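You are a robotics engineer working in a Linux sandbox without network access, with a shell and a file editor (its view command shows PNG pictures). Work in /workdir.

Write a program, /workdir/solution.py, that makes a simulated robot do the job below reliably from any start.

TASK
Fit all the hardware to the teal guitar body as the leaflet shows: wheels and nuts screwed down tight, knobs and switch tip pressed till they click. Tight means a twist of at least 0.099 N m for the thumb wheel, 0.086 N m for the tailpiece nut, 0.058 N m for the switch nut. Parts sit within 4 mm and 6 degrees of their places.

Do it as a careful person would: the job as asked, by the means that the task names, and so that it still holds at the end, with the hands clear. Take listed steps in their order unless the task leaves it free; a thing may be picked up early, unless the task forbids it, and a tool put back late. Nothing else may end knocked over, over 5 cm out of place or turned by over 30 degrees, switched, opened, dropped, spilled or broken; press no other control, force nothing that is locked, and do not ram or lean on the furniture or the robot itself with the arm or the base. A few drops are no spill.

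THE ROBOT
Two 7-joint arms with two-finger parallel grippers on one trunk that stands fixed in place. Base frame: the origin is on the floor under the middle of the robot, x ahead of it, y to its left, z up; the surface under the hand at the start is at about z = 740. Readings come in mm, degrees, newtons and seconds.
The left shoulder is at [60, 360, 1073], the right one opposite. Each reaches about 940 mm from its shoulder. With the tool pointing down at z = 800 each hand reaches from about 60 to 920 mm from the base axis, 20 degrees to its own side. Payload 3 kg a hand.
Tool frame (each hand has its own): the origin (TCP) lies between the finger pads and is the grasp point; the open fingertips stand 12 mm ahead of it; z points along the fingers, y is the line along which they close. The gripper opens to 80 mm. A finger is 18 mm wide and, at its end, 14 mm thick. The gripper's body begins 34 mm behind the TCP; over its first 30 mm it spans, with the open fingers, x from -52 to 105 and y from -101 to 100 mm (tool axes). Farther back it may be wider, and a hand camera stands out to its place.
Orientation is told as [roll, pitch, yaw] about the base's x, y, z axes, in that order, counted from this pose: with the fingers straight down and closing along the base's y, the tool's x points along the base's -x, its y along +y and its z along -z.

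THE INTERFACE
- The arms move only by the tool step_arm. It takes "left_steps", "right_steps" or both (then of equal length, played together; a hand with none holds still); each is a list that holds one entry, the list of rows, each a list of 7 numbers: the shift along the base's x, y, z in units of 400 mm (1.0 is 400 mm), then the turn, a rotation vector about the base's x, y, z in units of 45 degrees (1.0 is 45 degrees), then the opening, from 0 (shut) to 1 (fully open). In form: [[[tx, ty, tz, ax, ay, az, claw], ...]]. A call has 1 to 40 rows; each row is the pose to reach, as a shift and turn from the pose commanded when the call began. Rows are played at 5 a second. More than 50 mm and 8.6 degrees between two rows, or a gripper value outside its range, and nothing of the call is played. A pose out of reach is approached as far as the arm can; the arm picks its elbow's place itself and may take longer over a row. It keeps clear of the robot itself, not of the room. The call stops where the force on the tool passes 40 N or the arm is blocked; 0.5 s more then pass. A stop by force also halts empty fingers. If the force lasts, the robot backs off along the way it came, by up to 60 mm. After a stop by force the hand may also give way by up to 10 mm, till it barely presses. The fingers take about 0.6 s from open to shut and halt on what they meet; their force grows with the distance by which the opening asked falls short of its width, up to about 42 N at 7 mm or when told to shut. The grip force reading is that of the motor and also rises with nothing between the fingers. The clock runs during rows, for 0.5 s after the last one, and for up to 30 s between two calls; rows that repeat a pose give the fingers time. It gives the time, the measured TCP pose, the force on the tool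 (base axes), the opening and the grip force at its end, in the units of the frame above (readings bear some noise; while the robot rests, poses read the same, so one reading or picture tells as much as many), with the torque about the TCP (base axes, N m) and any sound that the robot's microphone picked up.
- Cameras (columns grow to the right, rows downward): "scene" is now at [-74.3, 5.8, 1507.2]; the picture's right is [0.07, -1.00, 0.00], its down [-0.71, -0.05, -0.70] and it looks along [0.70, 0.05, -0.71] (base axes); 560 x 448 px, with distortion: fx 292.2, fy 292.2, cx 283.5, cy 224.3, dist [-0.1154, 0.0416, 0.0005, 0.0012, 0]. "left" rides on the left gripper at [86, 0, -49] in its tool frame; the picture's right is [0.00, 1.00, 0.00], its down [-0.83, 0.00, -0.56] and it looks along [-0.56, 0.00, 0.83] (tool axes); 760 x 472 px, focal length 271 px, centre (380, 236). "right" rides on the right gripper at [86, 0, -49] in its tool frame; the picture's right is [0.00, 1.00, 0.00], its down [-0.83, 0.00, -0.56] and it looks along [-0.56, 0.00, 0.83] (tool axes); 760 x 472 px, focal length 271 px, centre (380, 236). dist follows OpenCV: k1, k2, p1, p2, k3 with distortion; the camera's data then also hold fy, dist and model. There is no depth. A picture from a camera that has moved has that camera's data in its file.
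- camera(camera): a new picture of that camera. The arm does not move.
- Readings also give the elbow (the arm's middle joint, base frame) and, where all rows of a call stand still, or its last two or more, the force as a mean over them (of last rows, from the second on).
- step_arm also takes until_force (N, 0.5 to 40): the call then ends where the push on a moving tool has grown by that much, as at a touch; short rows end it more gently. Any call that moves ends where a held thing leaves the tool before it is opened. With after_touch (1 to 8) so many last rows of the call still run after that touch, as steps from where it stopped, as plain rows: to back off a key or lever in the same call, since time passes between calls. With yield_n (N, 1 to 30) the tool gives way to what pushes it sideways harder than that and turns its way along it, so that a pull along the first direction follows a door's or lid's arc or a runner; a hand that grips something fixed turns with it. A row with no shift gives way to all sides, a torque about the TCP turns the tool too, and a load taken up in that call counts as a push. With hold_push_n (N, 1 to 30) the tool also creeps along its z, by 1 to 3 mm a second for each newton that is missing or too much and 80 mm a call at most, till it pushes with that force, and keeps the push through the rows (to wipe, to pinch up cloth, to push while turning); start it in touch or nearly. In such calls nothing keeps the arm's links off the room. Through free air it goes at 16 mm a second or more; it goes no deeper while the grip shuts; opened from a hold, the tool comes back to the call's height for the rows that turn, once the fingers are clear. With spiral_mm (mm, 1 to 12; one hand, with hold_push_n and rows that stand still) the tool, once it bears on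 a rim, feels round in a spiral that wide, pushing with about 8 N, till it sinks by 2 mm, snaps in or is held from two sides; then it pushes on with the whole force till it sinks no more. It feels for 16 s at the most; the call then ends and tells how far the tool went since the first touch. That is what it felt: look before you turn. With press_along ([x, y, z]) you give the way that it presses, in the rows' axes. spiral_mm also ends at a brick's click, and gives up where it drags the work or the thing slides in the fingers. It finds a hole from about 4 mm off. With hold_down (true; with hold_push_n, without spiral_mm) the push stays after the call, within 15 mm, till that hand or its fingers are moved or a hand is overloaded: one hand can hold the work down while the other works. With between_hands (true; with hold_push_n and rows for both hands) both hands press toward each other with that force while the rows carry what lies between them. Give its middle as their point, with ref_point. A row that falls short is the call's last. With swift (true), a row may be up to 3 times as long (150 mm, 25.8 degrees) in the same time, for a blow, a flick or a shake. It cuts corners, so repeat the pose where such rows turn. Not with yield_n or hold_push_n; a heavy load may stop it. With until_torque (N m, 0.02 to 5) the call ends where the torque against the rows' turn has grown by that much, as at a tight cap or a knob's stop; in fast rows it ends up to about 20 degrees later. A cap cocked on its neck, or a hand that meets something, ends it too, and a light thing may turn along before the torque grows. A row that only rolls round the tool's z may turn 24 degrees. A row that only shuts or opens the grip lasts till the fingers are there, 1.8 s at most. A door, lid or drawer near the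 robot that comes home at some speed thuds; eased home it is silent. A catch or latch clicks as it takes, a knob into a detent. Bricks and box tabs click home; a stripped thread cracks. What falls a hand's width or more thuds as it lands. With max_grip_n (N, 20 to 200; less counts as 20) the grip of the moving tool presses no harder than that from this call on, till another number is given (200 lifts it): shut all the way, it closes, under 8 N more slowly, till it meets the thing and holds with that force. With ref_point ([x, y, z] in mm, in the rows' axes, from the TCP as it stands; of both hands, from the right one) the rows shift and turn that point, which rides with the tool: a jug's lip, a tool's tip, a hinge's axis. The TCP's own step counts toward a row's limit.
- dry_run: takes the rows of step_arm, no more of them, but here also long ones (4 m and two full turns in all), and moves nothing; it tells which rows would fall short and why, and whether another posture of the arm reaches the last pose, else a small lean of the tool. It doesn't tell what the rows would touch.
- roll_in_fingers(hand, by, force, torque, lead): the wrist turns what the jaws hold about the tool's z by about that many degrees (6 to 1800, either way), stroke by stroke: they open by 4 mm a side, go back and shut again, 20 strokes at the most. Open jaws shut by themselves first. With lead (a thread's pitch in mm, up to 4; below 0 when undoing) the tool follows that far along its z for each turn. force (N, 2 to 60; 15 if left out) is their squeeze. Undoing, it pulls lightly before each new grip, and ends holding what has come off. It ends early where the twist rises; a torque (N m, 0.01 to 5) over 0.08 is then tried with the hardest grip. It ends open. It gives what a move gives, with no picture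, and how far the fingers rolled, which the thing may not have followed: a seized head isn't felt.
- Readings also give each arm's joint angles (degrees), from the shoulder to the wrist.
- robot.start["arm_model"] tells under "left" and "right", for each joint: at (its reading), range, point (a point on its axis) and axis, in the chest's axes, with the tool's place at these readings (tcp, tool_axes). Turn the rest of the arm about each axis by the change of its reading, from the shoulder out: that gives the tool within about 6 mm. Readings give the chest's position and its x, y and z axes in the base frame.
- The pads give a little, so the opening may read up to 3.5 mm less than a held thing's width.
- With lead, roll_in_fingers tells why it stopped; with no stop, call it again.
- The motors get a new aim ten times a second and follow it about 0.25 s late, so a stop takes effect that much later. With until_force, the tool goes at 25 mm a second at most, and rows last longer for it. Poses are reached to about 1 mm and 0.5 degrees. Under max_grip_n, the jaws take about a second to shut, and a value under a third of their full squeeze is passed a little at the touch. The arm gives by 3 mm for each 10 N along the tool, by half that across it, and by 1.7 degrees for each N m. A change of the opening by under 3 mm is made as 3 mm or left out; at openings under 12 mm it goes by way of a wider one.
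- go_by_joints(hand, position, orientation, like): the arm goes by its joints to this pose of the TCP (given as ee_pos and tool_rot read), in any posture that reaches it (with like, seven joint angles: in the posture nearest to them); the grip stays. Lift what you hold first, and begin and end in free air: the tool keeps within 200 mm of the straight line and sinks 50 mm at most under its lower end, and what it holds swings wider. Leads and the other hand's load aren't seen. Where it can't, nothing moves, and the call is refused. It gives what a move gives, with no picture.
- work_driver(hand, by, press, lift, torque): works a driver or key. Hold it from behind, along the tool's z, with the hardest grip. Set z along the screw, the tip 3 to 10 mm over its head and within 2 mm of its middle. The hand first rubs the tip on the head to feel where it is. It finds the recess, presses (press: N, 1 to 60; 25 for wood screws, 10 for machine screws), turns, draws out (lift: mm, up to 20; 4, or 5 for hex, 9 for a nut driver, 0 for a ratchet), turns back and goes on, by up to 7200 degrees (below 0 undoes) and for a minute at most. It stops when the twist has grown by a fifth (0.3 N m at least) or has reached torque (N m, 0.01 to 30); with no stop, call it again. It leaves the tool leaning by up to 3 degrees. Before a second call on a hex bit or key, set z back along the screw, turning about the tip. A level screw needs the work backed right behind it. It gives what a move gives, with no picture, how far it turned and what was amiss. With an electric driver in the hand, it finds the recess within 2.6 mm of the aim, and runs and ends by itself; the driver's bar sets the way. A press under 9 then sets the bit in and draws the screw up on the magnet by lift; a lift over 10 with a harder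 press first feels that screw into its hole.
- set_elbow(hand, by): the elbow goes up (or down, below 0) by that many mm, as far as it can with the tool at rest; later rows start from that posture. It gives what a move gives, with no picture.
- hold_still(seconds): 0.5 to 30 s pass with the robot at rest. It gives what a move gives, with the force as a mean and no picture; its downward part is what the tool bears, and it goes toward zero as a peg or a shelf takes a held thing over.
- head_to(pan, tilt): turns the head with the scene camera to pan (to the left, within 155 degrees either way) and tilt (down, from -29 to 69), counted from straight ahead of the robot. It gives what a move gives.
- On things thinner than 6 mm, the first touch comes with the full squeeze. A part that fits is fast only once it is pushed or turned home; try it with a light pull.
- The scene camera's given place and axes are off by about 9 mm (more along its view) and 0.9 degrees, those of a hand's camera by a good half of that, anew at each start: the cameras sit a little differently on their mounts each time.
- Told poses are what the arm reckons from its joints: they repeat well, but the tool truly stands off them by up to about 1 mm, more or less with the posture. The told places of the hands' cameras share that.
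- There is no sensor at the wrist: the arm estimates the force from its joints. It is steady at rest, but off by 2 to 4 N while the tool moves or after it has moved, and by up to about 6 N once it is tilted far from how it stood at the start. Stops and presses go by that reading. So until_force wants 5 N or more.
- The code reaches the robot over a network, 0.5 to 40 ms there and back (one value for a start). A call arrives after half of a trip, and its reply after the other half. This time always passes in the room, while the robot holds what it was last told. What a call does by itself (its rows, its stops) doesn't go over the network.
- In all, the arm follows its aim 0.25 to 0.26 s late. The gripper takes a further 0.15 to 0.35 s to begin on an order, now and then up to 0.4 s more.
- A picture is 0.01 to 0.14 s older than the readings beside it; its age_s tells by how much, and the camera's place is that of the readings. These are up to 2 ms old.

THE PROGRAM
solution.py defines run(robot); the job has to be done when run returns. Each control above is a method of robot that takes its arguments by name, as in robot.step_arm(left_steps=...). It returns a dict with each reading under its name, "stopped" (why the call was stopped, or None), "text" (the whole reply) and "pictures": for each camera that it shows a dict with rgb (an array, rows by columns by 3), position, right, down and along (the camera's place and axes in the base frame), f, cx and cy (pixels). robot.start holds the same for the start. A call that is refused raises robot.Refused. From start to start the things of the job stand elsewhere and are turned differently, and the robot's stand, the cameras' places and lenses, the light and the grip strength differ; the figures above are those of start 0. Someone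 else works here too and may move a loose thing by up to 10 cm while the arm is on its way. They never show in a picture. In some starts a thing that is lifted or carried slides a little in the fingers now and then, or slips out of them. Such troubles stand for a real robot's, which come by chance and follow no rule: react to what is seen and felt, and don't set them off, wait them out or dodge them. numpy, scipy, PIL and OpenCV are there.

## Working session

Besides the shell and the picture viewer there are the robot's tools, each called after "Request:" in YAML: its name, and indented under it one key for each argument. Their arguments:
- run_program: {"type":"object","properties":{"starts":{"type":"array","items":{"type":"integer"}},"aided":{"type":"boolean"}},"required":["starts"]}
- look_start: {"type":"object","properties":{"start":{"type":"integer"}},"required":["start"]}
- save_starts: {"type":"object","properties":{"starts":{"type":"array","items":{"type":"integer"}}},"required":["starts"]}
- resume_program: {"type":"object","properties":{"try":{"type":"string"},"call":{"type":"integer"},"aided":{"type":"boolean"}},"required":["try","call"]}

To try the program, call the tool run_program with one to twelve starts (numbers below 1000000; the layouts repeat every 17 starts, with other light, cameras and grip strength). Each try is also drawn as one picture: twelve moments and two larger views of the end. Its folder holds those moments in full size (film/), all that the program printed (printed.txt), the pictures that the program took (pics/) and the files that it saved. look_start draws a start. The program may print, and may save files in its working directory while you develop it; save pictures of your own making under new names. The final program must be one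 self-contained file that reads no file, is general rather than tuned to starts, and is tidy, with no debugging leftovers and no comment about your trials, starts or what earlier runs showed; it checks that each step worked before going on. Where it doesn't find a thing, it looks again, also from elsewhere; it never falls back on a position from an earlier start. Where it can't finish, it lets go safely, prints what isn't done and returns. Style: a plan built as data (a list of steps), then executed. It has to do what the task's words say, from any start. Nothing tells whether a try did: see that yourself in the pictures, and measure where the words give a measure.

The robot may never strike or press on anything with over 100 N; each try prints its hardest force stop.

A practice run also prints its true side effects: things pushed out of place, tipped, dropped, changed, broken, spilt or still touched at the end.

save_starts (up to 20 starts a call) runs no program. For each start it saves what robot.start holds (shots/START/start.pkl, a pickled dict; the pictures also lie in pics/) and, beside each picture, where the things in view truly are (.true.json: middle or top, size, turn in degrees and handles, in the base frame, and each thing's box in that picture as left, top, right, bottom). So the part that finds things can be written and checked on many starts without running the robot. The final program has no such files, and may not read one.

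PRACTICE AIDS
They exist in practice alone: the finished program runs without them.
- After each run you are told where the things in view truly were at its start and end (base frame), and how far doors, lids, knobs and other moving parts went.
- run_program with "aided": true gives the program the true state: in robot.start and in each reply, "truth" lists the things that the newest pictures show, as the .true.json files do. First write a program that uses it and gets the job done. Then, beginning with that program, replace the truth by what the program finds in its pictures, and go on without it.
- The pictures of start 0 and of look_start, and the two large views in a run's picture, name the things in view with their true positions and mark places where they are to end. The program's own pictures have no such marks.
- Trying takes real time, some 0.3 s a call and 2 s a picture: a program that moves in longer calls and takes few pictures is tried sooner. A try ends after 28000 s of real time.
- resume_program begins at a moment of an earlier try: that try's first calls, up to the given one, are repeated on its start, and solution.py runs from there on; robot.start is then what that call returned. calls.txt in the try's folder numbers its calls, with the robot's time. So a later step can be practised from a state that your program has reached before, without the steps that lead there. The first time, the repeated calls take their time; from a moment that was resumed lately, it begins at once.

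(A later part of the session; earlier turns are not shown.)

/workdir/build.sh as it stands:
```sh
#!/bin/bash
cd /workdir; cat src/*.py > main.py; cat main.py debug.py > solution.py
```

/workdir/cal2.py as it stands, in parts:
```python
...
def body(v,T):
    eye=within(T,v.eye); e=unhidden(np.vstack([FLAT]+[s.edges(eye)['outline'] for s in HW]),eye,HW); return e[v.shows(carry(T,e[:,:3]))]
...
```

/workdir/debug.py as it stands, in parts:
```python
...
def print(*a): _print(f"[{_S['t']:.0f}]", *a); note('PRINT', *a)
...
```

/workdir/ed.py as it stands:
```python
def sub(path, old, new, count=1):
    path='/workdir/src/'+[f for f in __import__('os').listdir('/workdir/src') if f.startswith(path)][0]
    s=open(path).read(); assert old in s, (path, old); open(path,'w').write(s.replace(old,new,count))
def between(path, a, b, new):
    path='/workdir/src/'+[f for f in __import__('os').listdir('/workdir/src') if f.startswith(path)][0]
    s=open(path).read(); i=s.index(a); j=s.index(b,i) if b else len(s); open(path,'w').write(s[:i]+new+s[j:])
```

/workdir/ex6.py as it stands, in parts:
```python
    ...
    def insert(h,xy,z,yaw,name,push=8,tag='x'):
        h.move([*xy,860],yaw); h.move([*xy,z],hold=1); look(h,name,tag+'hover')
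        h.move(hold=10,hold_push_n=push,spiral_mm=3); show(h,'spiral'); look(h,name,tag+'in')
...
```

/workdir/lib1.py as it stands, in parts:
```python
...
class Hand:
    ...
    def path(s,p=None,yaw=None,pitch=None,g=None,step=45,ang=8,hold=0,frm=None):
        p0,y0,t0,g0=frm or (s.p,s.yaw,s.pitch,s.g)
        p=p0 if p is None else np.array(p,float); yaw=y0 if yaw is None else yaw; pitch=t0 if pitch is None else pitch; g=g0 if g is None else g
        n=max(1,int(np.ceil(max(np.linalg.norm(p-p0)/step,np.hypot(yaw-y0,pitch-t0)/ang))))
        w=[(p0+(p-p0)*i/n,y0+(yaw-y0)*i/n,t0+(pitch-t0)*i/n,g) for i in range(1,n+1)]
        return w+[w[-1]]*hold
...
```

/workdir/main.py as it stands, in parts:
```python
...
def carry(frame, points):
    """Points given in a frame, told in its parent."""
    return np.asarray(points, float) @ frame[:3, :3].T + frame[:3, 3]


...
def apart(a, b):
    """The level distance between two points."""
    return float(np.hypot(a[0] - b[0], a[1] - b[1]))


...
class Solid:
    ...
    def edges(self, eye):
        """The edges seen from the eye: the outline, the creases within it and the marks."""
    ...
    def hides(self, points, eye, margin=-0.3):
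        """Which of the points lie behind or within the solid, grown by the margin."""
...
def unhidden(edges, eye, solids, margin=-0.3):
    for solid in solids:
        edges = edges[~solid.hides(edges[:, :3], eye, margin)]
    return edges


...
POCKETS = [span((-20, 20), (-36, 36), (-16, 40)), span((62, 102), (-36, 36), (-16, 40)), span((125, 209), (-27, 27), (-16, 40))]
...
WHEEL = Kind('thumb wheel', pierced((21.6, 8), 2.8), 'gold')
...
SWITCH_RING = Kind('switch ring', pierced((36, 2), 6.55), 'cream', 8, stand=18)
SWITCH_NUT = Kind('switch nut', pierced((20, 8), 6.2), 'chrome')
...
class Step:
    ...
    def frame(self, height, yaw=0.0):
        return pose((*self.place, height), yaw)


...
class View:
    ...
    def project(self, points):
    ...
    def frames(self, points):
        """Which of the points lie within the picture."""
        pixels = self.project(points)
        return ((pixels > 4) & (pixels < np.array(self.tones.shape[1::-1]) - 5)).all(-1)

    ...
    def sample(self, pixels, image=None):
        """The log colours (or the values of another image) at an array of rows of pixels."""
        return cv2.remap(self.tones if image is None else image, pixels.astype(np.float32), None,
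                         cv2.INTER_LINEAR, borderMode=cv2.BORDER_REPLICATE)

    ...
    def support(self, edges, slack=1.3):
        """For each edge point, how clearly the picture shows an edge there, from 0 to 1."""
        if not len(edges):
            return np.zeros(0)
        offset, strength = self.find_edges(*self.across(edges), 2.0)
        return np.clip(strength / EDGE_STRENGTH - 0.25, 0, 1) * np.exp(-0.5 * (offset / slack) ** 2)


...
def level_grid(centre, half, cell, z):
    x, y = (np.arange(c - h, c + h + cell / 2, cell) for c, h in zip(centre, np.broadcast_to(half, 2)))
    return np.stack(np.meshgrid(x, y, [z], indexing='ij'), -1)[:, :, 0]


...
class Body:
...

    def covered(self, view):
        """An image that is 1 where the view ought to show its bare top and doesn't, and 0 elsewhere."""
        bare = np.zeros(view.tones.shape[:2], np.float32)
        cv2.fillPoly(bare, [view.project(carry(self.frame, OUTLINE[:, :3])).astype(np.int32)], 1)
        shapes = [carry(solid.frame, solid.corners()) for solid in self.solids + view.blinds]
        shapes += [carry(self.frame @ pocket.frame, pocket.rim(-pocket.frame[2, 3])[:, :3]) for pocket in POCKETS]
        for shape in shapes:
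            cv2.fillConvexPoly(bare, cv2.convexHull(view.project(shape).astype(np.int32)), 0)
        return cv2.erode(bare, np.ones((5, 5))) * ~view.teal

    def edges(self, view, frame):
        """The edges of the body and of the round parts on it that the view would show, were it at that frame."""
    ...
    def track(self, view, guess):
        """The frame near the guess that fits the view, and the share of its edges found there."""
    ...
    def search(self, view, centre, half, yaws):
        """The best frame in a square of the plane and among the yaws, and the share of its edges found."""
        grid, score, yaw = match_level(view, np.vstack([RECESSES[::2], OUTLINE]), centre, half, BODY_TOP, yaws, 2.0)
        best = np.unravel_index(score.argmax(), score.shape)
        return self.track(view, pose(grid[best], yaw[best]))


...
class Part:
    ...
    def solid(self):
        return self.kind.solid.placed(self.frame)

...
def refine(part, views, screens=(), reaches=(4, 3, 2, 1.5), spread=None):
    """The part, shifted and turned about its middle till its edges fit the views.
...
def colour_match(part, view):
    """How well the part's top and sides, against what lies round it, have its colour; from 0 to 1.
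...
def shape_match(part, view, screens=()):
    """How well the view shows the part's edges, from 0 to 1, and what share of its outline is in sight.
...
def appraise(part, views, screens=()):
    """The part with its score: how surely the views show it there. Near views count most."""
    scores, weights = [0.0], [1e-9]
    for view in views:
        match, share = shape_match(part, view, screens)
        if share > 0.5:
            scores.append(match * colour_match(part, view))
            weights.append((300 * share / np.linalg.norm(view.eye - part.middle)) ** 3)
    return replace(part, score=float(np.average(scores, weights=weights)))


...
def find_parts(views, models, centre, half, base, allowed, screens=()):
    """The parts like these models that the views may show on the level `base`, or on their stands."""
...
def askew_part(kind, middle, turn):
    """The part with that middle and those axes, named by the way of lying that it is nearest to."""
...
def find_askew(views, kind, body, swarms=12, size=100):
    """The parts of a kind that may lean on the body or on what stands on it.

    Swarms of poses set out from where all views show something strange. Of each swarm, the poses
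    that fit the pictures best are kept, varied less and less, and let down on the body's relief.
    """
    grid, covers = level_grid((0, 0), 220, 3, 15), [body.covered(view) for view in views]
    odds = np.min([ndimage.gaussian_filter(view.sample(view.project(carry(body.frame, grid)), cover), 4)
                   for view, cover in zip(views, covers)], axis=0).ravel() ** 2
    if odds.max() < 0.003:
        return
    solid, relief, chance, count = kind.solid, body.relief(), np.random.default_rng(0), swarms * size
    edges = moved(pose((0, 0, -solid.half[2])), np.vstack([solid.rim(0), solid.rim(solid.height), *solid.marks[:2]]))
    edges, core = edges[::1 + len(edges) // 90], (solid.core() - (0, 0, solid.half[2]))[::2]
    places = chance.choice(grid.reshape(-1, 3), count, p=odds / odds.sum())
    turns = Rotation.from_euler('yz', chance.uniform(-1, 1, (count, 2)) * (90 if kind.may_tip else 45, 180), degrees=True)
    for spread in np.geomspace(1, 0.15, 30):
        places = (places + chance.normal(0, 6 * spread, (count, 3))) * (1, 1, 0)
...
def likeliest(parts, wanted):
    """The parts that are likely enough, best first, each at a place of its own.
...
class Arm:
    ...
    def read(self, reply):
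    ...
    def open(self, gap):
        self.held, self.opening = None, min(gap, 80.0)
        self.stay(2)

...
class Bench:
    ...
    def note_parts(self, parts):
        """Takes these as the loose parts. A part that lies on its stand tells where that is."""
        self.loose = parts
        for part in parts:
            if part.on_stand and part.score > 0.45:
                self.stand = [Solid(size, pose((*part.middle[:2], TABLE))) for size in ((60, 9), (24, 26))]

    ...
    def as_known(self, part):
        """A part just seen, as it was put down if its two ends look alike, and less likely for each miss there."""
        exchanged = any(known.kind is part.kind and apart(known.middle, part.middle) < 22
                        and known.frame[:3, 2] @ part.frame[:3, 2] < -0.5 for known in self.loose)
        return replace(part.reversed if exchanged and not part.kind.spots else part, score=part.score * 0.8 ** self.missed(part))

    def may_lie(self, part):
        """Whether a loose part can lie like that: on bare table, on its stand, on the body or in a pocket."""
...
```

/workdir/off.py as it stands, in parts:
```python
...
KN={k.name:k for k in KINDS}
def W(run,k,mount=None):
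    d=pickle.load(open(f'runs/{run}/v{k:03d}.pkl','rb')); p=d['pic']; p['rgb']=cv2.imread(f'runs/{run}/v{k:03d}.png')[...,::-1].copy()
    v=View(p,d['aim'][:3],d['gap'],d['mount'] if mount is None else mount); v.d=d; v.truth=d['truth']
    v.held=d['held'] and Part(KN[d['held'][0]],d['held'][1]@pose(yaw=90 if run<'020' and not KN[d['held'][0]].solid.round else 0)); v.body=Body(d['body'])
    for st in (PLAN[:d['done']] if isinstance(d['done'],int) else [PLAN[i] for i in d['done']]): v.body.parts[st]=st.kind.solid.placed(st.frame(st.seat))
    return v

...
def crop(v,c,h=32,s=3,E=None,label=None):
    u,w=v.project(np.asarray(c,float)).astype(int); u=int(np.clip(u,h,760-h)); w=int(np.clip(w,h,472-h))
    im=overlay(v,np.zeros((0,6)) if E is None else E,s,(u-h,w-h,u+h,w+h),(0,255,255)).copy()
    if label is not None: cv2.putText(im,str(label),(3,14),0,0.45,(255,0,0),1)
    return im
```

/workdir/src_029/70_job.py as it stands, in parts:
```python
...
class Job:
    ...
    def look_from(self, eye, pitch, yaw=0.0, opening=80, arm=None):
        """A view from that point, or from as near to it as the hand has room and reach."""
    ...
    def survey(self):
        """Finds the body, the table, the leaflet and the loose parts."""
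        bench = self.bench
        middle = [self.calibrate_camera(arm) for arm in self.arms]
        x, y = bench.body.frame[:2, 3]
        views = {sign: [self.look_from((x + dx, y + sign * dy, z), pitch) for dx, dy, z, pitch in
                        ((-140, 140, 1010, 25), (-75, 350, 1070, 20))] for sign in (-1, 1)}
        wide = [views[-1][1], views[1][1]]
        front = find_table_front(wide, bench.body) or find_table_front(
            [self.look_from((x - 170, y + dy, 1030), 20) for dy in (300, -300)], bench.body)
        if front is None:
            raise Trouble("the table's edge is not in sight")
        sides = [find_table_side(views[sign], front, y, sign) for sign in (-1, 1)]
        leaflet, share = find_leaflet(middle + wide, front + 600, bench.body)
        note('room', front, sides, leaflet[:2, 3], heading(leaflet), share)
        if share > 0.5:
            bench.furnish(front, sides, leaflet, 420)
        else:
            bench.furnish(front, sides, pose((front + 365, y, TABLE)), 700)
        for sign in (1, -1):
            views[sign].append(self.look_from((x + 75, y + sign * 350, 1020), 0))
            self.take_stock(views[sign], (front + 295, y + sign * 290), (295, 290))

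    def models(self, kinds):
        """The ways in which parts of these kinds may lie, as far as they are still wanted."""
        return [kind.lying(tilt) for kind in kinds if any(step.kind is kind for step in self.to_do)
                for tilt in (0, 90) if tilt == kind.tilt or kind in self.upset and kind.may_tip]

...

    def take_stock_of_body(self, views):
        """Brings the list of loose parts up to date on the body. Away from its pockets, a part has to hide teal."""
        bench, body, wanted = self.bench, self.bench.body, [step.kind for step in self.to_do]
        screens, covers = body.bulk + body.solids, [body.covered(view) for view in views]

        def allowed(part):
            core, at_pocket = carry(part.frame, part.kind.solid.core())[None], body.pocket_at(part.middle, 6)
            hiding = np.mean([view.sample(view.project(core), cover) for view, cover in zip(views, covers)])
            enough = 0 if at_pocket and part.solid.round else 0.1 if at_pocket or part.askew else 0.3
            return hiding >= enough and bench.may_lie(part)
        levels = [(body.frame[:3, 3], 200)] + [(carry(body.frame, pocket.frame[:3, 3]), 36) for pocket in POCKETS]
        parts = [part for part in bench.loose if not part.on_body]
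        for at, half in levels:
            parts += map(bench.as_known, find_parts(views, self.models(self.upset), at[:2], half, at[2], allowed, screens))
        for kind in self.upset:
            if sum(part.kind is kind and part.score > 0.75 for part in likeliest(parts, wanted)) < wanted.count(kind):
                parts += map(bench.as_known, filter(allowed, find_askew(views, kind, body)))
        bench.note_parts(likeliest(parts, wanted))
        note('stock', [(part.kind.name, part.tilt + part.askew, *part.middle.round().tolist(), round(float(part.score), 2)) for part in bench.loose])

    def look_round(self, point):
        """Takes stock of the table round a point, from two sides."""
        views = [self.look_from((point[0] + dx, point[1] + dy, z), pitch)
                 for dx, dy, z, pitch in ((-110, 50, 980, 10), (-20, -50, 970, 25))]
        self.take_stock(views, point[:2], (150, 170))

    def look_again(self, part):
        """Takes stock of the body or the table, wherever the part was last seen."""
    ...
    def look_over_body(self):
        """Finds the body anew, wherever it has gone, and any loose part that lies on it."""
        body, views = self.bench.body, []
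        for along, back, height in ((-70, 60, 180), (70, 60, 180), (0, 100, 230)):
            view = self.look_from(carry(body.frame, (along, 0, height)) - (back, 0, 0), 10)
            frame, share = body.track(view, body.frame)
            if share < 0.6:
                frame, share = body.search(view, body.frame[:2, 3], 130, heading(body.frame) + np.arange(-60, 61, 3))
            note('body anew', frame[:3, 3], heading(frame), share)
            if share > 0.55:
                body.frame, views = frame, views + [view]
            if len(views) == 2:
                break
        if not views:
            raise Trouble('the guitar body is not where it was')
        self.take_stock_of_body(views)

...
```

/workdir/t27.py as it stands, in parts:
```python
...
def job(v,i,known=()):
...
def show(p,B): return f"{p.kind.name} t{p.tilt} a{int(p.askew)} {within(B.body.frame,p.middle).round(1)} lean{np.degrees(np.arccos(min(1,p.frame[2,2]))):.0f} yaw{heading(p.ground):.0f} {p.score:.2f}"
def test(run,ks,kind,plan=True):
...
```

View /tmp/a.png

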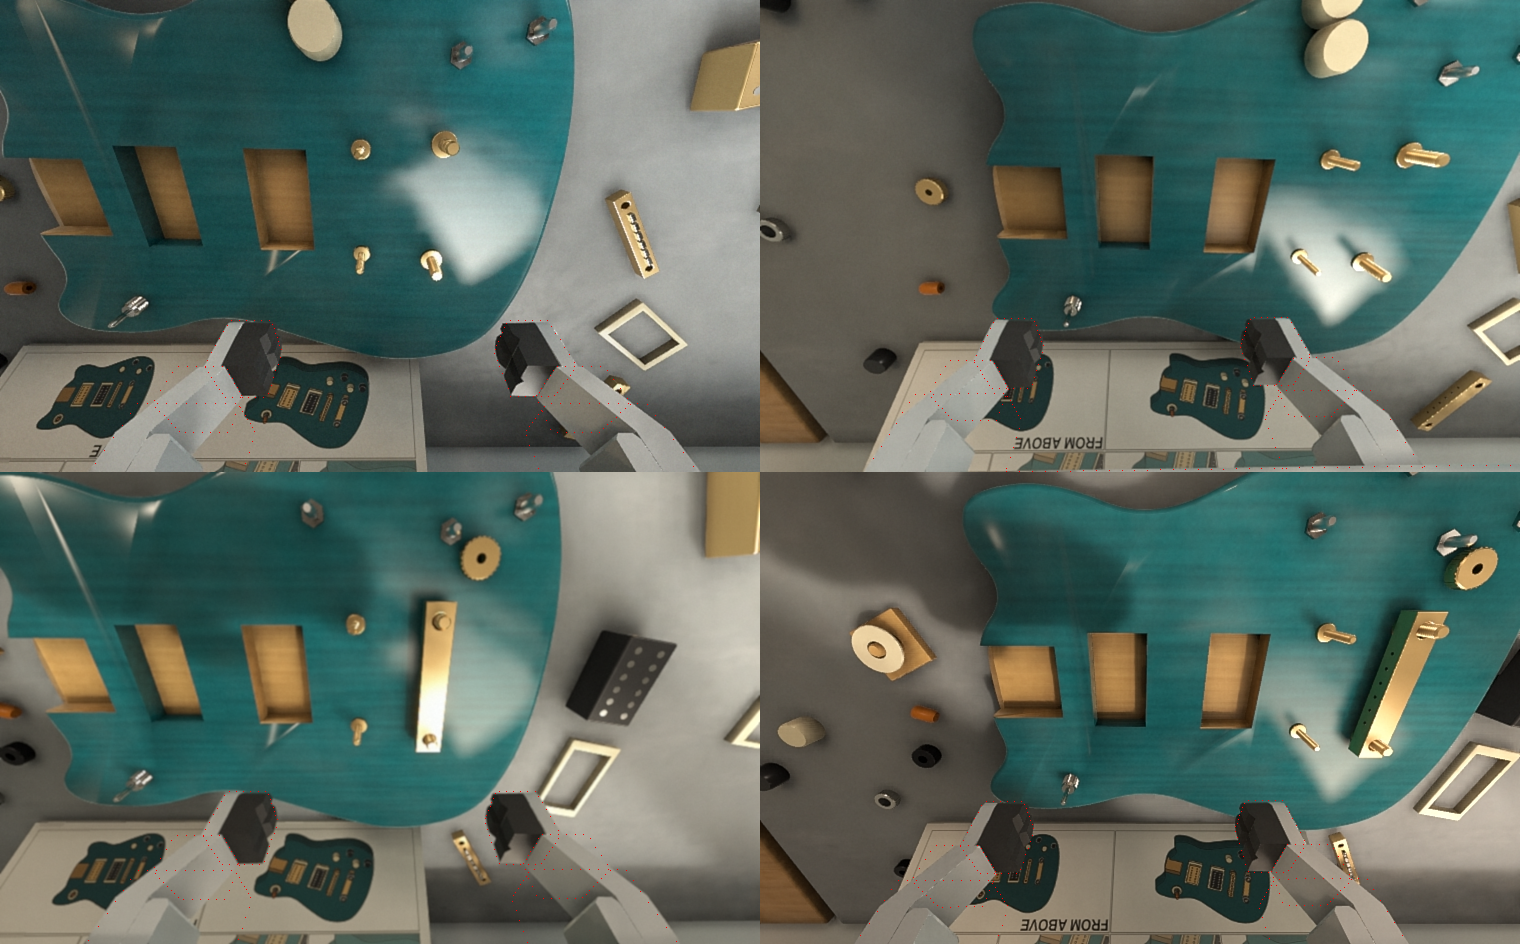

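```bash
cd /workdir; cat > /tmp/a.py <<'E'
import sys; sys.path.insert(0,'/workdir')
from t27 import *
ims=[]
for r,ks,kind in (('029_start44',(15,16),WHEEL),('029_start44',(129,130),WHEEL),('029_start42',(151,152),SWITCH_NUT)):
    J,Vs=test(r,ks,kind,False); B=J.bench; scr=B.body.bulk+B.body.solids
    for p in B.loose[:2]:
        row=[]
        for v in Vs:
            E=p.edges(v,scr); print(shape_match(p,v,scr),[(len(e),v.support(e,0.7).mean().round(2)) for e in E if len(e)],colour_match(p,v))
            row.append(crop(v,p.middle,30,5,np.vstack(E)))
        ims.append(np.hstack(row))
ims+=[np.zeros_like(ims[0])]*(len(ims)%2)
cv2.imwrite('/tmp/a.png',np.vstack([np.hstack(ims[i:i+2]) for i in range(0,len(ims),2)])[...,::-1])
E
python3 /tmp/a.py; grep -n "switch_nut\|switch nut" runs/029_start42/printed.txt | tail -3; ls runs/029_start42 | grep -v "^v\|state"
```

```text
029_start44 (15, 16) 5s truth [(array([-127.8,  -73.7,    3.6]), 0, 88.0)]
     thumb wheel t90 a0 [ 67.3 -23.5  -5.2] lean90 yaw-90 0.85
     thumb wheel t0 a0 [-127.6  -74.2    3.8] lean0 yaw-0 0.52
(np.float64(0.01959028431095671), 0.45454545454545453) [(15, np.float64(0.0)), (11, np.float64(0.07))] 1
(np.float64(0.85046509819369), 0.8484848484848485) [(28, np.float64(0.85))] 1
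(np.float64(0.48806293726037503), 1.0) [(33, np.float64(0.42)), (13, np.float64(0.87)), (10, np.float64(0.4))] 1
(np.float64(0.609553246587859), 1.0) [(33, np.float64(0.56)), (13, np.float64(0.39)), (10, np.float64(0.8))] 1
029_start44 (129, 130) 5s truth [(array([ 53.1, -13. ,   3.7]), 0, 179.0), (array([-128. ,  -73.6,    3.7]), 0, 88.0)]
     thumb wheel t90 a0 [67.2 -8.7 -5.2] lean90 yaw90 0.73
     thumb wheel t90 a0 [67.2 18.7 -5.2] lean90 yaw-89 0.62
(np.float64(0.07010484277363452), 0.48484848484848486) [(16, np.float64(0.05)), (11, np.float64(0.14))] 0.8254512
(np.float64(0.7293450146478366), 1.0) [(32, np.float64(0.73))] 1
(np.float64(0.25831247522144385), 0.5454545454545454) [(18, np.float64(0.28)), (11, np.float64(0.19))] 1
(np.float64(0.6576913087396314), 1.0) [(33, np.float64(0.66))] 1
029_start42 (151, 152) 6s truth []
     switch nut t90 a0 [-18.6  24.5  -6. ] lean90 yaw100 0.43
(np.float64(0.13636711680453398), 0.4838709677419355) [(15, np.float64(0.14)), (9, np.float64(0.13)), (3, np.float64(0.0))] 0.0
(np.float64(0.42710034882574766), 0.8387096774193549) [(26, np.float64(0.44)), (13, np.float64(0.4))] 1
13:[2003] switch nut: no switch nut is in sight; looking again
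14:[2138] switch nut: no switch nut is in sight; looking again
16:[2149] Not done: tailpiece, thumb wheel, thumb wheel, bridge, tailpiece nut, tailpiece nut, black pickup, gold pickup, pickup ring, pickup ring, switch ring, switch nut, switch tip, cream knob, cream knob, black knob, black knob
calls.txt
film
film.png
log.txt
pics
printed.txt
solution.py
```

View /tmp/a.png

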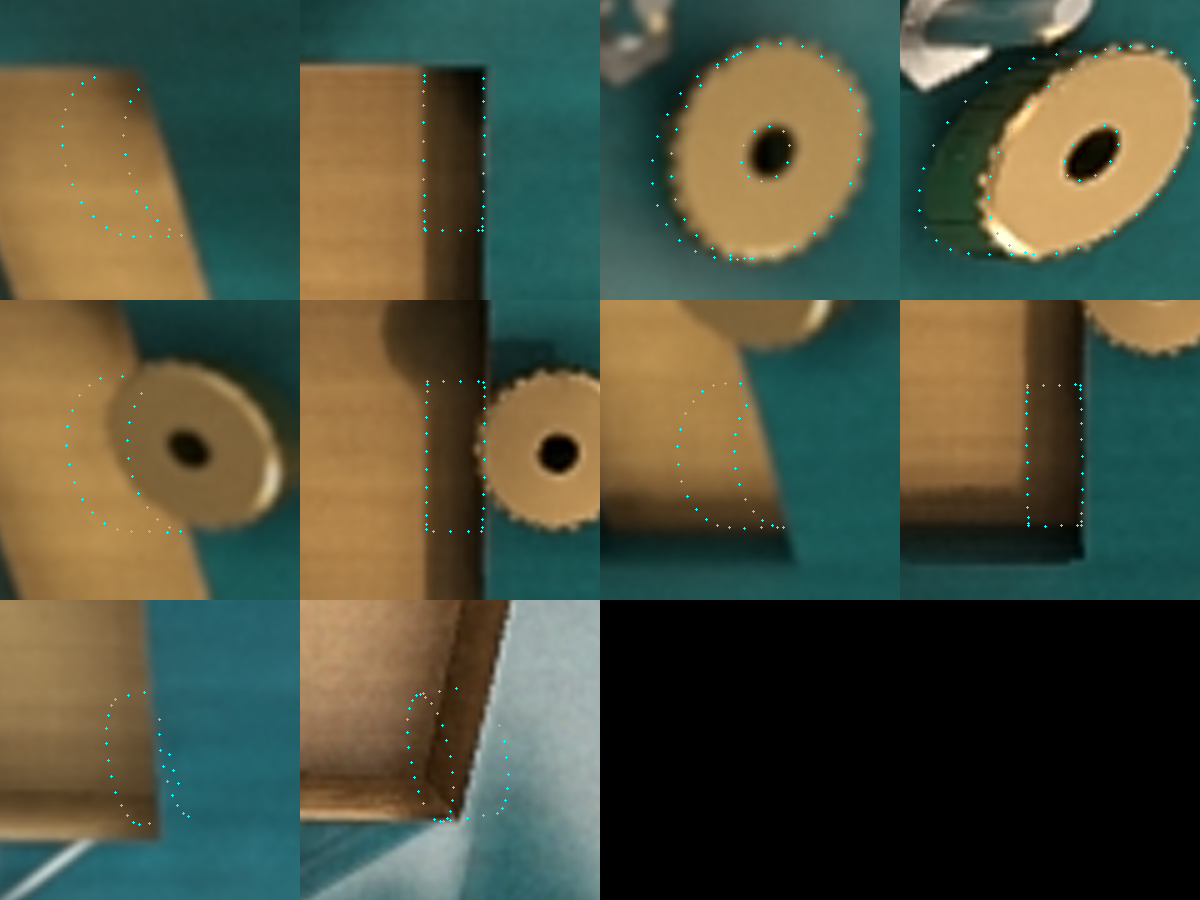

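```bash
cd /workdir; cat > /tmp/a.py <<'E'
import sys; sys.path.insert(0,'/workdir')
from off import *
r='029_start42'
ims=[W(r,k).picture['rgb'] for k in (151,152,155,156)]
cv2.imwrite('/tmp/a.png',np.vstack([np.hstack(ims[:2]),np.hstack(ims[2:])])[...,::-1])
E
python3 /tmp/a.py
```

```text
(no output)
```

View /tmp/a.png

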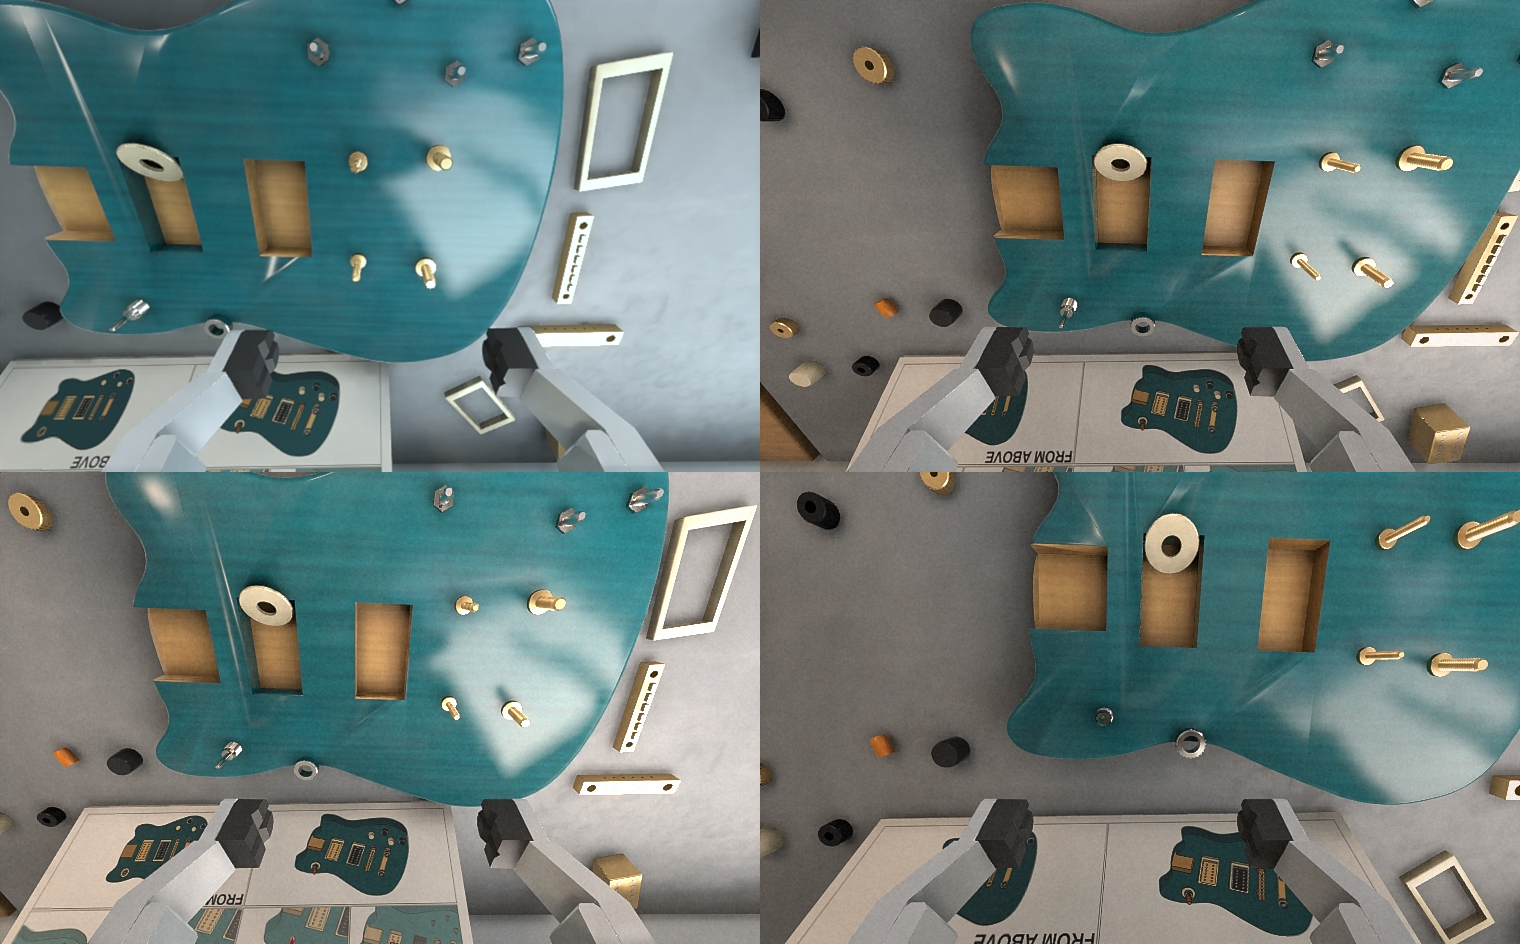

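```bash
cd /workdir
cat ed.py; cat > /tmp/e.py <<'E'
import sys; sys.path.insert(0,'/workdir')
from ed import *
sub('40','''    def covered(self, view):
        """An image that is 1 where the view ought to show its bare top and doesn't, and 0 elsewhere."""
''','''    def bare(self, view):
        """An image that is 1 where the view ought to show its bare top, and 0 elsewhere."""
''')
sub('40','''        return cv2.erode(bare, np.ones((5, 5))) * ~view.teal
''','''        return cv2.erode(bare, np.ones((5, 5)), borderValue=0)
''')
sub('45','''    """The part with its score: how surely the views show it there. Near views count most."""
''','''    """The part with its score: how surely the views show it there.

    On the table, near views count most. The body has edges of its own, so there every view has to agree.
    """
''')
sub('45','''        if share > 0.5:
            scores.append(match * colour_match(part, view))
            weights.append((300 * share / np.linalg.norm(view.eye - part.middle)) ** 3)
''','''        if share > (0.3 if part.on_body else 0.5):
            scores.append(match * colour_match(part, view))
            weights.append(share if part.on_body else (300 * share / np.linalg.norm(view.eye - part.middle)) ** 3)
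''')
sub('45','''    grid, covers = level_grid((0, 0), 220, 3, 15), [body.covered(view) for view in views]
    odds = np.min([ndimage.gaussian_filter(view.sample(view.project(carry(body.frame, grid)), cover), 4)
                   for view, cover in zip(views, covers)], axis=0).ravel() ** 2
''','''    grid, covers = level_grid((0, 0), 220, 3, 15), [body.bare(view) * ~view.teal for view in views]
    odds = np.sort([ndimage.gaussian_filter(view.sample(view.project(carry(body.frame, grid)), cover), 4)
                    for view, cover in zip(views, covers)], axis=0)[len(views) // 3].ravel() ** 2
''')
sub('45','Swarms of poses set out from where all views show','Swarms of poses set out from where most views show')
between('70','    def take_stock_of_body(self, views):',"        bench.note_parts(likeliest(parts, wanted))",'''    def take_stock_of_body(self, views):
        """Brings the list of loose parts up to date on the body. A part is the likelier, the more teal it hides."""
        bench, body, wanted = self.bench, self.bench.body, [step.kind for step in self.to_do]
        bulk, bares = body.bulk, [body.bare(view) for view in views]
        masks = [np.dstack([bare, bare * ~view.teal]) for view, bare in zip(views, bares)]

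        def hiding(part):
            core = carry(part.frame, part.kind.solid.core())
            seen = [(view, mask, unhidden(core, view.eye, bulk)) for view, mask in zip(views, masks)]
            bare, hidden = sum((view.sample(view.project(points[None]), mask)[0].sum(0) / len(core)
                                for view, mask, points in seen if len(points)), np.array([0.1, 0.03]))
            return hidden / bare - 0.3

        def allowed(part):
            return bench.may_lie(part) and hiding(part) > -0.1

        def rated(parts):
            return [bench.as_known(replace(part, score=part.score + 0.3 * hiding(part))) for part in parts if allowed(part)]
        levels = [(body.frame[:3, 3], 200)] + [(carry(body.frame, pocket.frame[:3, 3]), 36) for pocket in POCKETS]
        parts = [part for part in bench.loose if not part.on_body]
        for at, half in levels:
            parts += rated(find_parts(views, self.models(self.upset), at[:2], half, at[2], allowed, bulk + body.solids))
        for kind in self.upset:
            sure = [part for part in likeliest(parts, wanted) if part.kind is kind and part.score > 0.75 + 0.15 * part.on_body]
            if len(sure) < wanted.count(kind):
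                parts += rated(find_askew(views, kind, body))
''')
between('70','        for along, back, height in ((-70, 60, 180)',"            frame, share = body.track(view, body.frame)\n            if share < 0.6",'''        for along, back, pitch in ((-80, 60, 10), (-25, 145, 0), (60, 50, 10), (115, 145, 0)):
            view = self.look_from(carry(body.frame, (along, 0, 190)) - (back, 0, 0), pitch)
''')
sub('70','''            if len(views) == 2:
                break
''','')
E
python3 /tmp/e.py; diff src/70_job.py src_029/70_job.py | head -80
```

```text
def sub(path, old, new, count=1):
    path='/workdir/src/'+[f for f in __import__('os').listdir('/workdir/src') if f.startswith(path)][0]
    s=open(path).read(); assert old in s, (path, old); open(path,'w').write(s.replace(old,new,count))
def between(path, a, b, new):
    path='/workdir/src/'+[f for f in __import__('os').listdir('/workdir/src') if f.startswith(path)][0]
    s=open(path).read(); i=s.index(a); j=s.index(b,i) if b else len(s); open(path,'w').write(s[:i]+new+s[j:])
127c127
<         """Brings the list of loose parts up to date on the body. A part is the likelier, the more teal it hides."""
---
>         """Brings the list of loose parts up to date on the body. Away from its pockets, a part has to hide teal."""
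129,137c129
<         bulk, bares = body.bulk, [body.bare(view) for view in views]
<         masks = [np.dstack([bare, bare * ~view.teal]) for view, bare in zip(views, bares)]
< 
<         def hiding(part):
<             core = carry(part.frame, part.kind.solid.core())
<             seen = [(view, mask, unhidden(core, view.eye, bulk)) for view, mask in zip(views, masks)]
<             bare, hidden = sum((view.sample(view.project(points[None]), mask)[0].sum(0) / len(core)
<                                 for view, mask, points in seen if len(points)), np.array([0.1, 0.03]))
<             return hidden / bare - 0.3
---
>         screens, covers = body.bulk + body.solids, [body.covered(view) for view in views]
140,143c132,135
<             return bench.may_lie(part) and hiding(part) > -0.1
< 
<         def rated(parts):
<             return [bench.as_known(replace(part, score=part.score + 0.3 * hiding(part))) for part in parts if allowed(part)]
---
>             core, at_pocket = carry(part.frame, part.kind.solid.core())[None], body.pocket_at(part.middle, 6)
>             hiding = np.mean([view.sample(view.project(core), cover) for view, cover in zip(views, covers)])
>             enough = 0 if at_pocket and part.solid.round else 0.1 if at_pocket or part.askew else 0.3
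>             return hiding >= enough and bench.may_lie(part)
147c139
<             parts += rated(find_parts(views, self.models(self.upset), at[:2], half, at[2], allowed, bulk + body.solids))
---
>             parts += map(bench.as_known, find_parts(views, self.models(self.upset), at[:2], half, at[2], allowed, screens))
149,151c141,142
<             sure = [part for part in likeliest(parts, wanted) if part.kind is kind and part.score > 0.75 + 0.15 * part.on_body]
<             if len(sure) < wanted.count(kind):
<                 parts += rated(find_askew(views, kind, body))
---
>             if sum(part.kind is kind and part.score > 0.75 for part in likeliest(parts, wanted)) < wanted.count(kind):
>                 parts += map(bench.as_known, filter(allowed, find_askew(views, kind, body)))
195,196c186,187
<         for along, back, pitch in ((-80, 60, 10), (-25, 145, 0), (60, 50, 10), (115, 145, 0)):
<             view = self.look_from(carry(body.frame, (along, 0, 190)) - (back, 0, 0), pitch)
---
>         for along, back, height in ((-70, 60, 180), (70, 60, 180), (0, 100, 230)):
>             view = self.look_from(carry(body.frame, (along, 0, height)) - (back, 0, 0), 10)
202a194,195
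>             if len(views) == 2:
>                 break
```

```bash
cd /workdir; cp main.py /tmp/main_old.py; ./build.sh; cat > t50.py <<'E'
import sys,re,ast
from t27 import *
def cases(run):
    L=open(f'runs/{run}/log.txt').read().split('\n'); k=None; pair=[]; out=[]; seen=set(); kind=None; ks=[]
    for l in L:
        m=re.search(r'\] look (\d+)',l)
        if m: k=int(m[1]); ks.append(k)
        if 'body anew' in l: pair=(pair+[k])[-2:]
        m=re.search(r'(STAGED|PRINT) (?!staged|FAILED|Not|fell)(guitar )?([a-z ]+?)(:| \()',l)
        if m and m[3] in KN: kind=KN[m[3]]
        if 'TRUTH' in l:
            T=ast.literal_eval(l.split('TRUTH ')[1]); key=(kind.name,str([np.round(np.array(t[1])/6).tolist() for t in T]))
            if key not in seen or not T: seen.add(key); out.append((tuple(pair),tuple(ks[-2:]),kind,T))
    return out
if __name__=='__main__':
  for s in map(int,sys.argv[2:]):
    run=f'029_start{s}'; i=s%17; i=i if i!=14 else 13
    for pair,last,kind,T in cases(run)[:9]:
        Vs=[W(run,k) for k in pair+(last if sys.argv[1]=='4' and last!=pair else ())]; Vs=Vs[:2]+[v for v in Vs[2:] if v.frames(v.body.frame[None,:3,3])[0]]
        J=job(Vs[1],i); J.upset={kind}; t=time.time(); B=J.bench
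        J.take_stock_of_body(Vs)
        T=[t_ for t_ in T if t_[1][2]>760 and not any(st.kind is kind and apart(st.place,t_[2])<3 for st in B.body.parts)]
        print(s,pair,len(Vs),kind.name,f'{time.time()-t:.0f}s',[(t_[2],t_[3]) for t_ in T],'|',' ; '.join(('OK ' if any(apart(p.middle,t_[1])<5 for t_ in T) else 'xx ')+show(p,B)[len(kind.name)+1:] for p in sorted(B.loose,key=lambda p:-p.score)),flush=True)
E
(python3 t50.py 4 39 40 41 42 > /tmp/o1 2>&1 & python3 t50.py 4 43 44 45 46 38 > /tmp/o2 2>&1; wait); cat /tmp/o1 /tmp/o2 | sed 's/\.0\b//g; s/  */ /g'
```

```text
39 (12, 13) 4 tailpiece 6s [([30, -34, 6], 0)] | OK t0 a0 [ 30.5 -33.3 5.9] lean0 yaw0 1.11
39 (19, 20) 4 tailpiece 6s [([53, 33, 6], 0)] | OK t0 a0 [52.7 34.1 5.7] lean0 yaw0 1.14
39 (26, 27) 4 tailpiece 6s [([142, 25, 6], 0)] | OK t0 a0 [141.5 25.4 5.8] lean0 yaw1 1.15
39 (33, 34) 4 tailpiece 6s [([-66, -54, 6], 180)] | OK t0 a0 [-65.1 -53.7 6.1] lean0 yaw8 1.10
39 (43, 44) 4 tailpiece 6s [([-20, 89, 6], 180)] | OK t0 a0 [-19.9 89.2 5.6] lean0 yaw120 1.14
39 (50, 51) 4 tailpiece 6s [([179, -67, 48], 180)] | xx t0 a0 [152.1 -66.6 5.7] lean0 yaw123 1.16
40 (16, 17) 4 cream knob 9s [([-26, -119, 8], 0)] | OK t0 a0 [ -27.4 -119.4 8. ] lean0 yaw0 0.94
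41 (12, 13) 3 thumb wheel 9s [] | xx t90 a0 [ 89.4 -32.2 -5.3] lean90 yaw1 0.47 ; xx t90 a0 [ -7.9 -32.3 -5.2] lean90 yaw0 0.38
41 (19, 20) 4 thumb wheel 14s [([161, 42, 3], 0)] | OK t0 a0 [161.3 42. 3.9] lean0 yaw0 0.92
41 (26, 27) 4 thumb wheel 13s [([117, -31, 3], 0)] | OK t0 a0 [117.7 -30.9 3.9] lean0 yaw-0 0.89
41 (36, 37) 4 thumb wheel 13s [([-76, 17, 3], 0)] | OK t0 a0 [-76.1 17.7 4.1] lean0 yaw-0 0.83
41 (43, 44) 4 thumb wheel 12s [([-60, -23, 5], 9)] | OK t0 a1 [-60. -22.8 5.8] lean8 yaw50 0.84 ; xx t90 a0 [ 88.9 -32.4 -5.3] lean90 yaw1 0.37
41 (50, 51) 4 thumb wheel 14s [] | 
41 (57, 58) 4 thumb wheel 14s [([-111, -2, 3], 0)] | OK t0 a0 [-111.7 -2.1 3.9] lean0 yaw-0 0.87
42 (12, 13) 2 switch ring 3s [] | 
42 (19, 20) 4 switch ring 6s [([82, -30, -3], 139)] | OK t0 a0 [ 83.6 -28.9 0.9] lean0 yaw0 0.51
42 (116, 117) 4 switch nut 15s [] | xx t0 a0 [-144.3 98.2 3.8] lean0 yaw0 0.76
42 (141, 142) 4 switch nut 14s [] | xx t0 a0 [-123.9 -26.9 3.9] lean0 yaw0 0.76
42 (151, 152) 4 switch nut 16s [] | xx t0 a0 [ 63.2 100. 3.6] lean0 yaw-0 0.74
42 (184, 185) 2 switch nut 6s [] | xx t0 a0 [ 64.3 100.6 4. ] lean0 yaw-0 0.63
42 (226, 227) 4 switch nut 16s [] | xx t0 a0 [ 64.2 100.9 3.9] lean0 yaw0 0.76
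42 (267, 268) 2 switch nut 6s [] | xx t0 a0 [ 64.2 100.7 4. ] lean0 yaw0 0.60
43 (17, 18) 4 switch tip 9s [] | xx t90 a0 [ 104.8 -110. 6. ] lean90 yaw-120 0.89
43 (25, 26) 4 switch tip 8s [] | 
43 (39, 40) 4 switch tip 6s [] | xx t0 a0 [-29.9 -35.1 9.2] lean0 yaw0 0.86
43 (48, 49) 4 switch tip 7s [] | xx t0 a0 [-46.4 -26.4 9. ] lean0 yaw0 0.87
43 (57, 58) 4 switch tip 6s [] | xx t0 a0 [-84. 83.8 9. ] lean0 yaw0 0.80
44 (15, 16) 4 thumb wheel 13s [([-128, -74, 4], 0)] | OK t0 a0 [-127.6 -74.2 3.8] lean0 yaw-0 0.74 ; xx t90 a0 [67.2 -9.9 -5.2] lean90 yaw-90 0.41
44 (79, 80) 4 thumb wheel 13s [([-85, 54, 4], 0), ([-128, -74, 4], 0)] | OK t0 a0 [-83.4 54.1 3.8] lean0 yaw0 0.76 ; OK t0 a0 [-127.7 -74.2 3.9] lean0 yaw0 0.70
44 (104, 105) 4 thumb wheel 11s [([-129, -74, 4], 0)] | OK t0 a0 [-128.2 -74.1 3.9] lean0 yaw0 0.78 ; xx t90 a0 [ 67.5 -18.4 -5.1] lean90 yaw-90 0.45
44 (129, 130) 4 thumb wheel 13s [([53, -13, 4], 0), ([-128, -75, 4], 0)] | OK t0 a1 [ 53.3 -13. 2.8] lean2 yaw-150 0.92 ; OK t0 a0 [-127.4 -73.6 4. ] lean0 yaw-0 0.75
45 (12, 13) 4 tailpiece nut 13s [] | xx t90 a0 [67.9 18.3 -5.2] lean90 yaw-92 0.37
45 (26, 27) 4 tailpiece nut 9s [] | xx t90 a0 [67.7 18.6 -5.2] lean90 yaw-93 0.41
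45 (35, 36) 4 tailpiece nut 15s [([91, -6, -11], 180)] | OK t0 a0 [ 91.5 -5.3 -10.7] lean0 yaw0 0.59 ; xx t90 a0 [ 67.3 -18.2 -5.2] lean90 yaw-90 0.39
45 (45, 46) 4 tailpiece nut 14s [] | 
45 (59, 60) 3 tailpiece nut 10s [] | xx t90 a0 [ 67.3 -18. -5.2] lean90 yaw-90 0.38 ; xx t90 a0 [172. -22.5 10.8] lean90 yaw-90 0.36
45 (66, 67) 4 tailpiece nut 14s [([19, -31, 5], 180)] | OK t0 a0 [ 18.8 -30.3 5.3] lean0 yaw0 0.72 ; xx t90 a0 [67.4 18.5 -5.3] lean90 yaw-92 0.39
45 (77, 78) 4 tailpiece nut 14s [([-107, -40, 9], 180)] | xx t90 a0 [ 67.2 -26.4 10.6] lean90 yaw-90 0.36
46 (12, 13) 4 black pickup 10s [] | 
46 (117, 118) 4 gold pickup 10s [] | xx t90 a0 [-111.9 -5.1 18.7] lean90 yaw-61 0.36
46 (130, 131) 4 gold pickup 7s [([5, 45, 15], 0)] | OK t0 a0 [ 4.6 44.9 15.1] lean0 yaw61 1.06
46 (141, 142) 4 pickup ring 8s [] | 
46 (148, 149) 4 pickup ring 8s [([-124, -80, 4], 3)] | OK t0 a0 [-123.7 -80.9 4.9] lean0 yaw151 1.07 ; xx t0 a0 [-143.5 -121.6 4.2] lean0 yaw151 0.48
46 (158, 159) 4 pickup ring 8s [([-84, 22, 5], 3)] | OK t0 a1 [-83.5 21.4 6.2] lean3 yaw-36 1.01
38 (15, 16) 4 bridge 6s [([-25, -66, 6], 0)] | OK t0 a0 [-26.1 -65.7 5.4] lean0 yaw110 1.01
38 (23, 24) 2 bridge 1s [] | 
38 (42, 43) 4 bridge 3s [] | 
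38 (56, 57) 4 bridge 2s [] | 
38 (104, 105) 2 bridge 1s [] | 
```

```bash
cd /workdir; cat > /tmp/a.py <<'E'
import sys; sys.path.insert(0,'/workdir')
from t27 import *
Vs=[W('029_start42',k) for k in (19,20,23,24)]; J=job(Vs[1],8); B=J.bench; kind=SWITCH_RING
import main
ap=main.appraise
def ap2(*a):
    p=ap(*a); print(show(p,B)); return p
main.appraise=ap2
list(find_askew(Vs,kind,B.body))
scr=B.body.bulk+B.body.solids
for sg in (1,-1):
    turn=B.body.frame[:3,:3]@Rotation.from_euler('x',41*sg,degrees=True).as_matrix()
    p=askew_part(kind,carry(B.body.frame,(82,-30,-3)),turn); p=ap2(refine(p,Vs,scr,(5,4,3,2,1.5)),Vs,scr); print([shape_match(p,v,scr) for v in Vs],[colour_match(p,v) for v in Vs])
E
python3 /tmp/a.py
```

```text
switch ring t0 a1 [-55.8  42.7  16.8] lean80 yaw-93 0.09
switch ring t0 a1 [-54.8  41.4  18. ] lean80 yaw-93 0.09
switch ring t0 a1 [-114.6   31.8   10.6] lean33 yaw30 0.11
switch ring t0 a1 [-117.2   35.7   14.7] lean40 yaw58 0.08
switch ring t0 a1 [-55.2  42.6  16.3] lean83 yaw-92 0.09
switch ring t0 a1 [-51.6  53.5  15. ] lean84 yaw124 0.08
switch ring t0 a1 [-117.9   36.6   13.6] lean38 yaw60 0.05
switch ring t0 a1 [-55.3  42.3  17. ] lean82 yaw-92 0.09
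switch ring t0 a1 [-54.5  59.5  14.1] lean87 yaw125 0.09
switch ring t0 a1 [-56.   59.9  17.4] lean84 yaw122 0.10
switch ring t0 a1 [-55.2  42.1  17.3] lean83 yaw-95 0.09
switch ring t0 a1 [-55.7  43.2  16. ] lean82 yaw-91 0.09
switch ring t0 a1 [ 82.8 -30.6  -2.9] lean41 yaw174 0.23
[(np.float64(0.23707501140055717), 0.5319148936170213), (np.float64(0.2826651596986299), 0.574468085106383), (np.float64(0.2588846777070381), 0.574468085106383), (np.float64(0.36134069083425396), 0.5106382978723404)] [0.0, 1, 1, 1]
switch ring t0 a1 [ 83.5 -31.4  -4.1] lean41 yaw1 0.69
[(np.float64(0.28187140606215566), 0.723404255319149), (np.float64(0.8015542952342711), 0.8936170212765957), (np.float64(0.7969519028741363), 0.8936170212765957), (np.float64(0.8136179519208045), 0.8085106382978723)] [1, 1, 1, 1]
```

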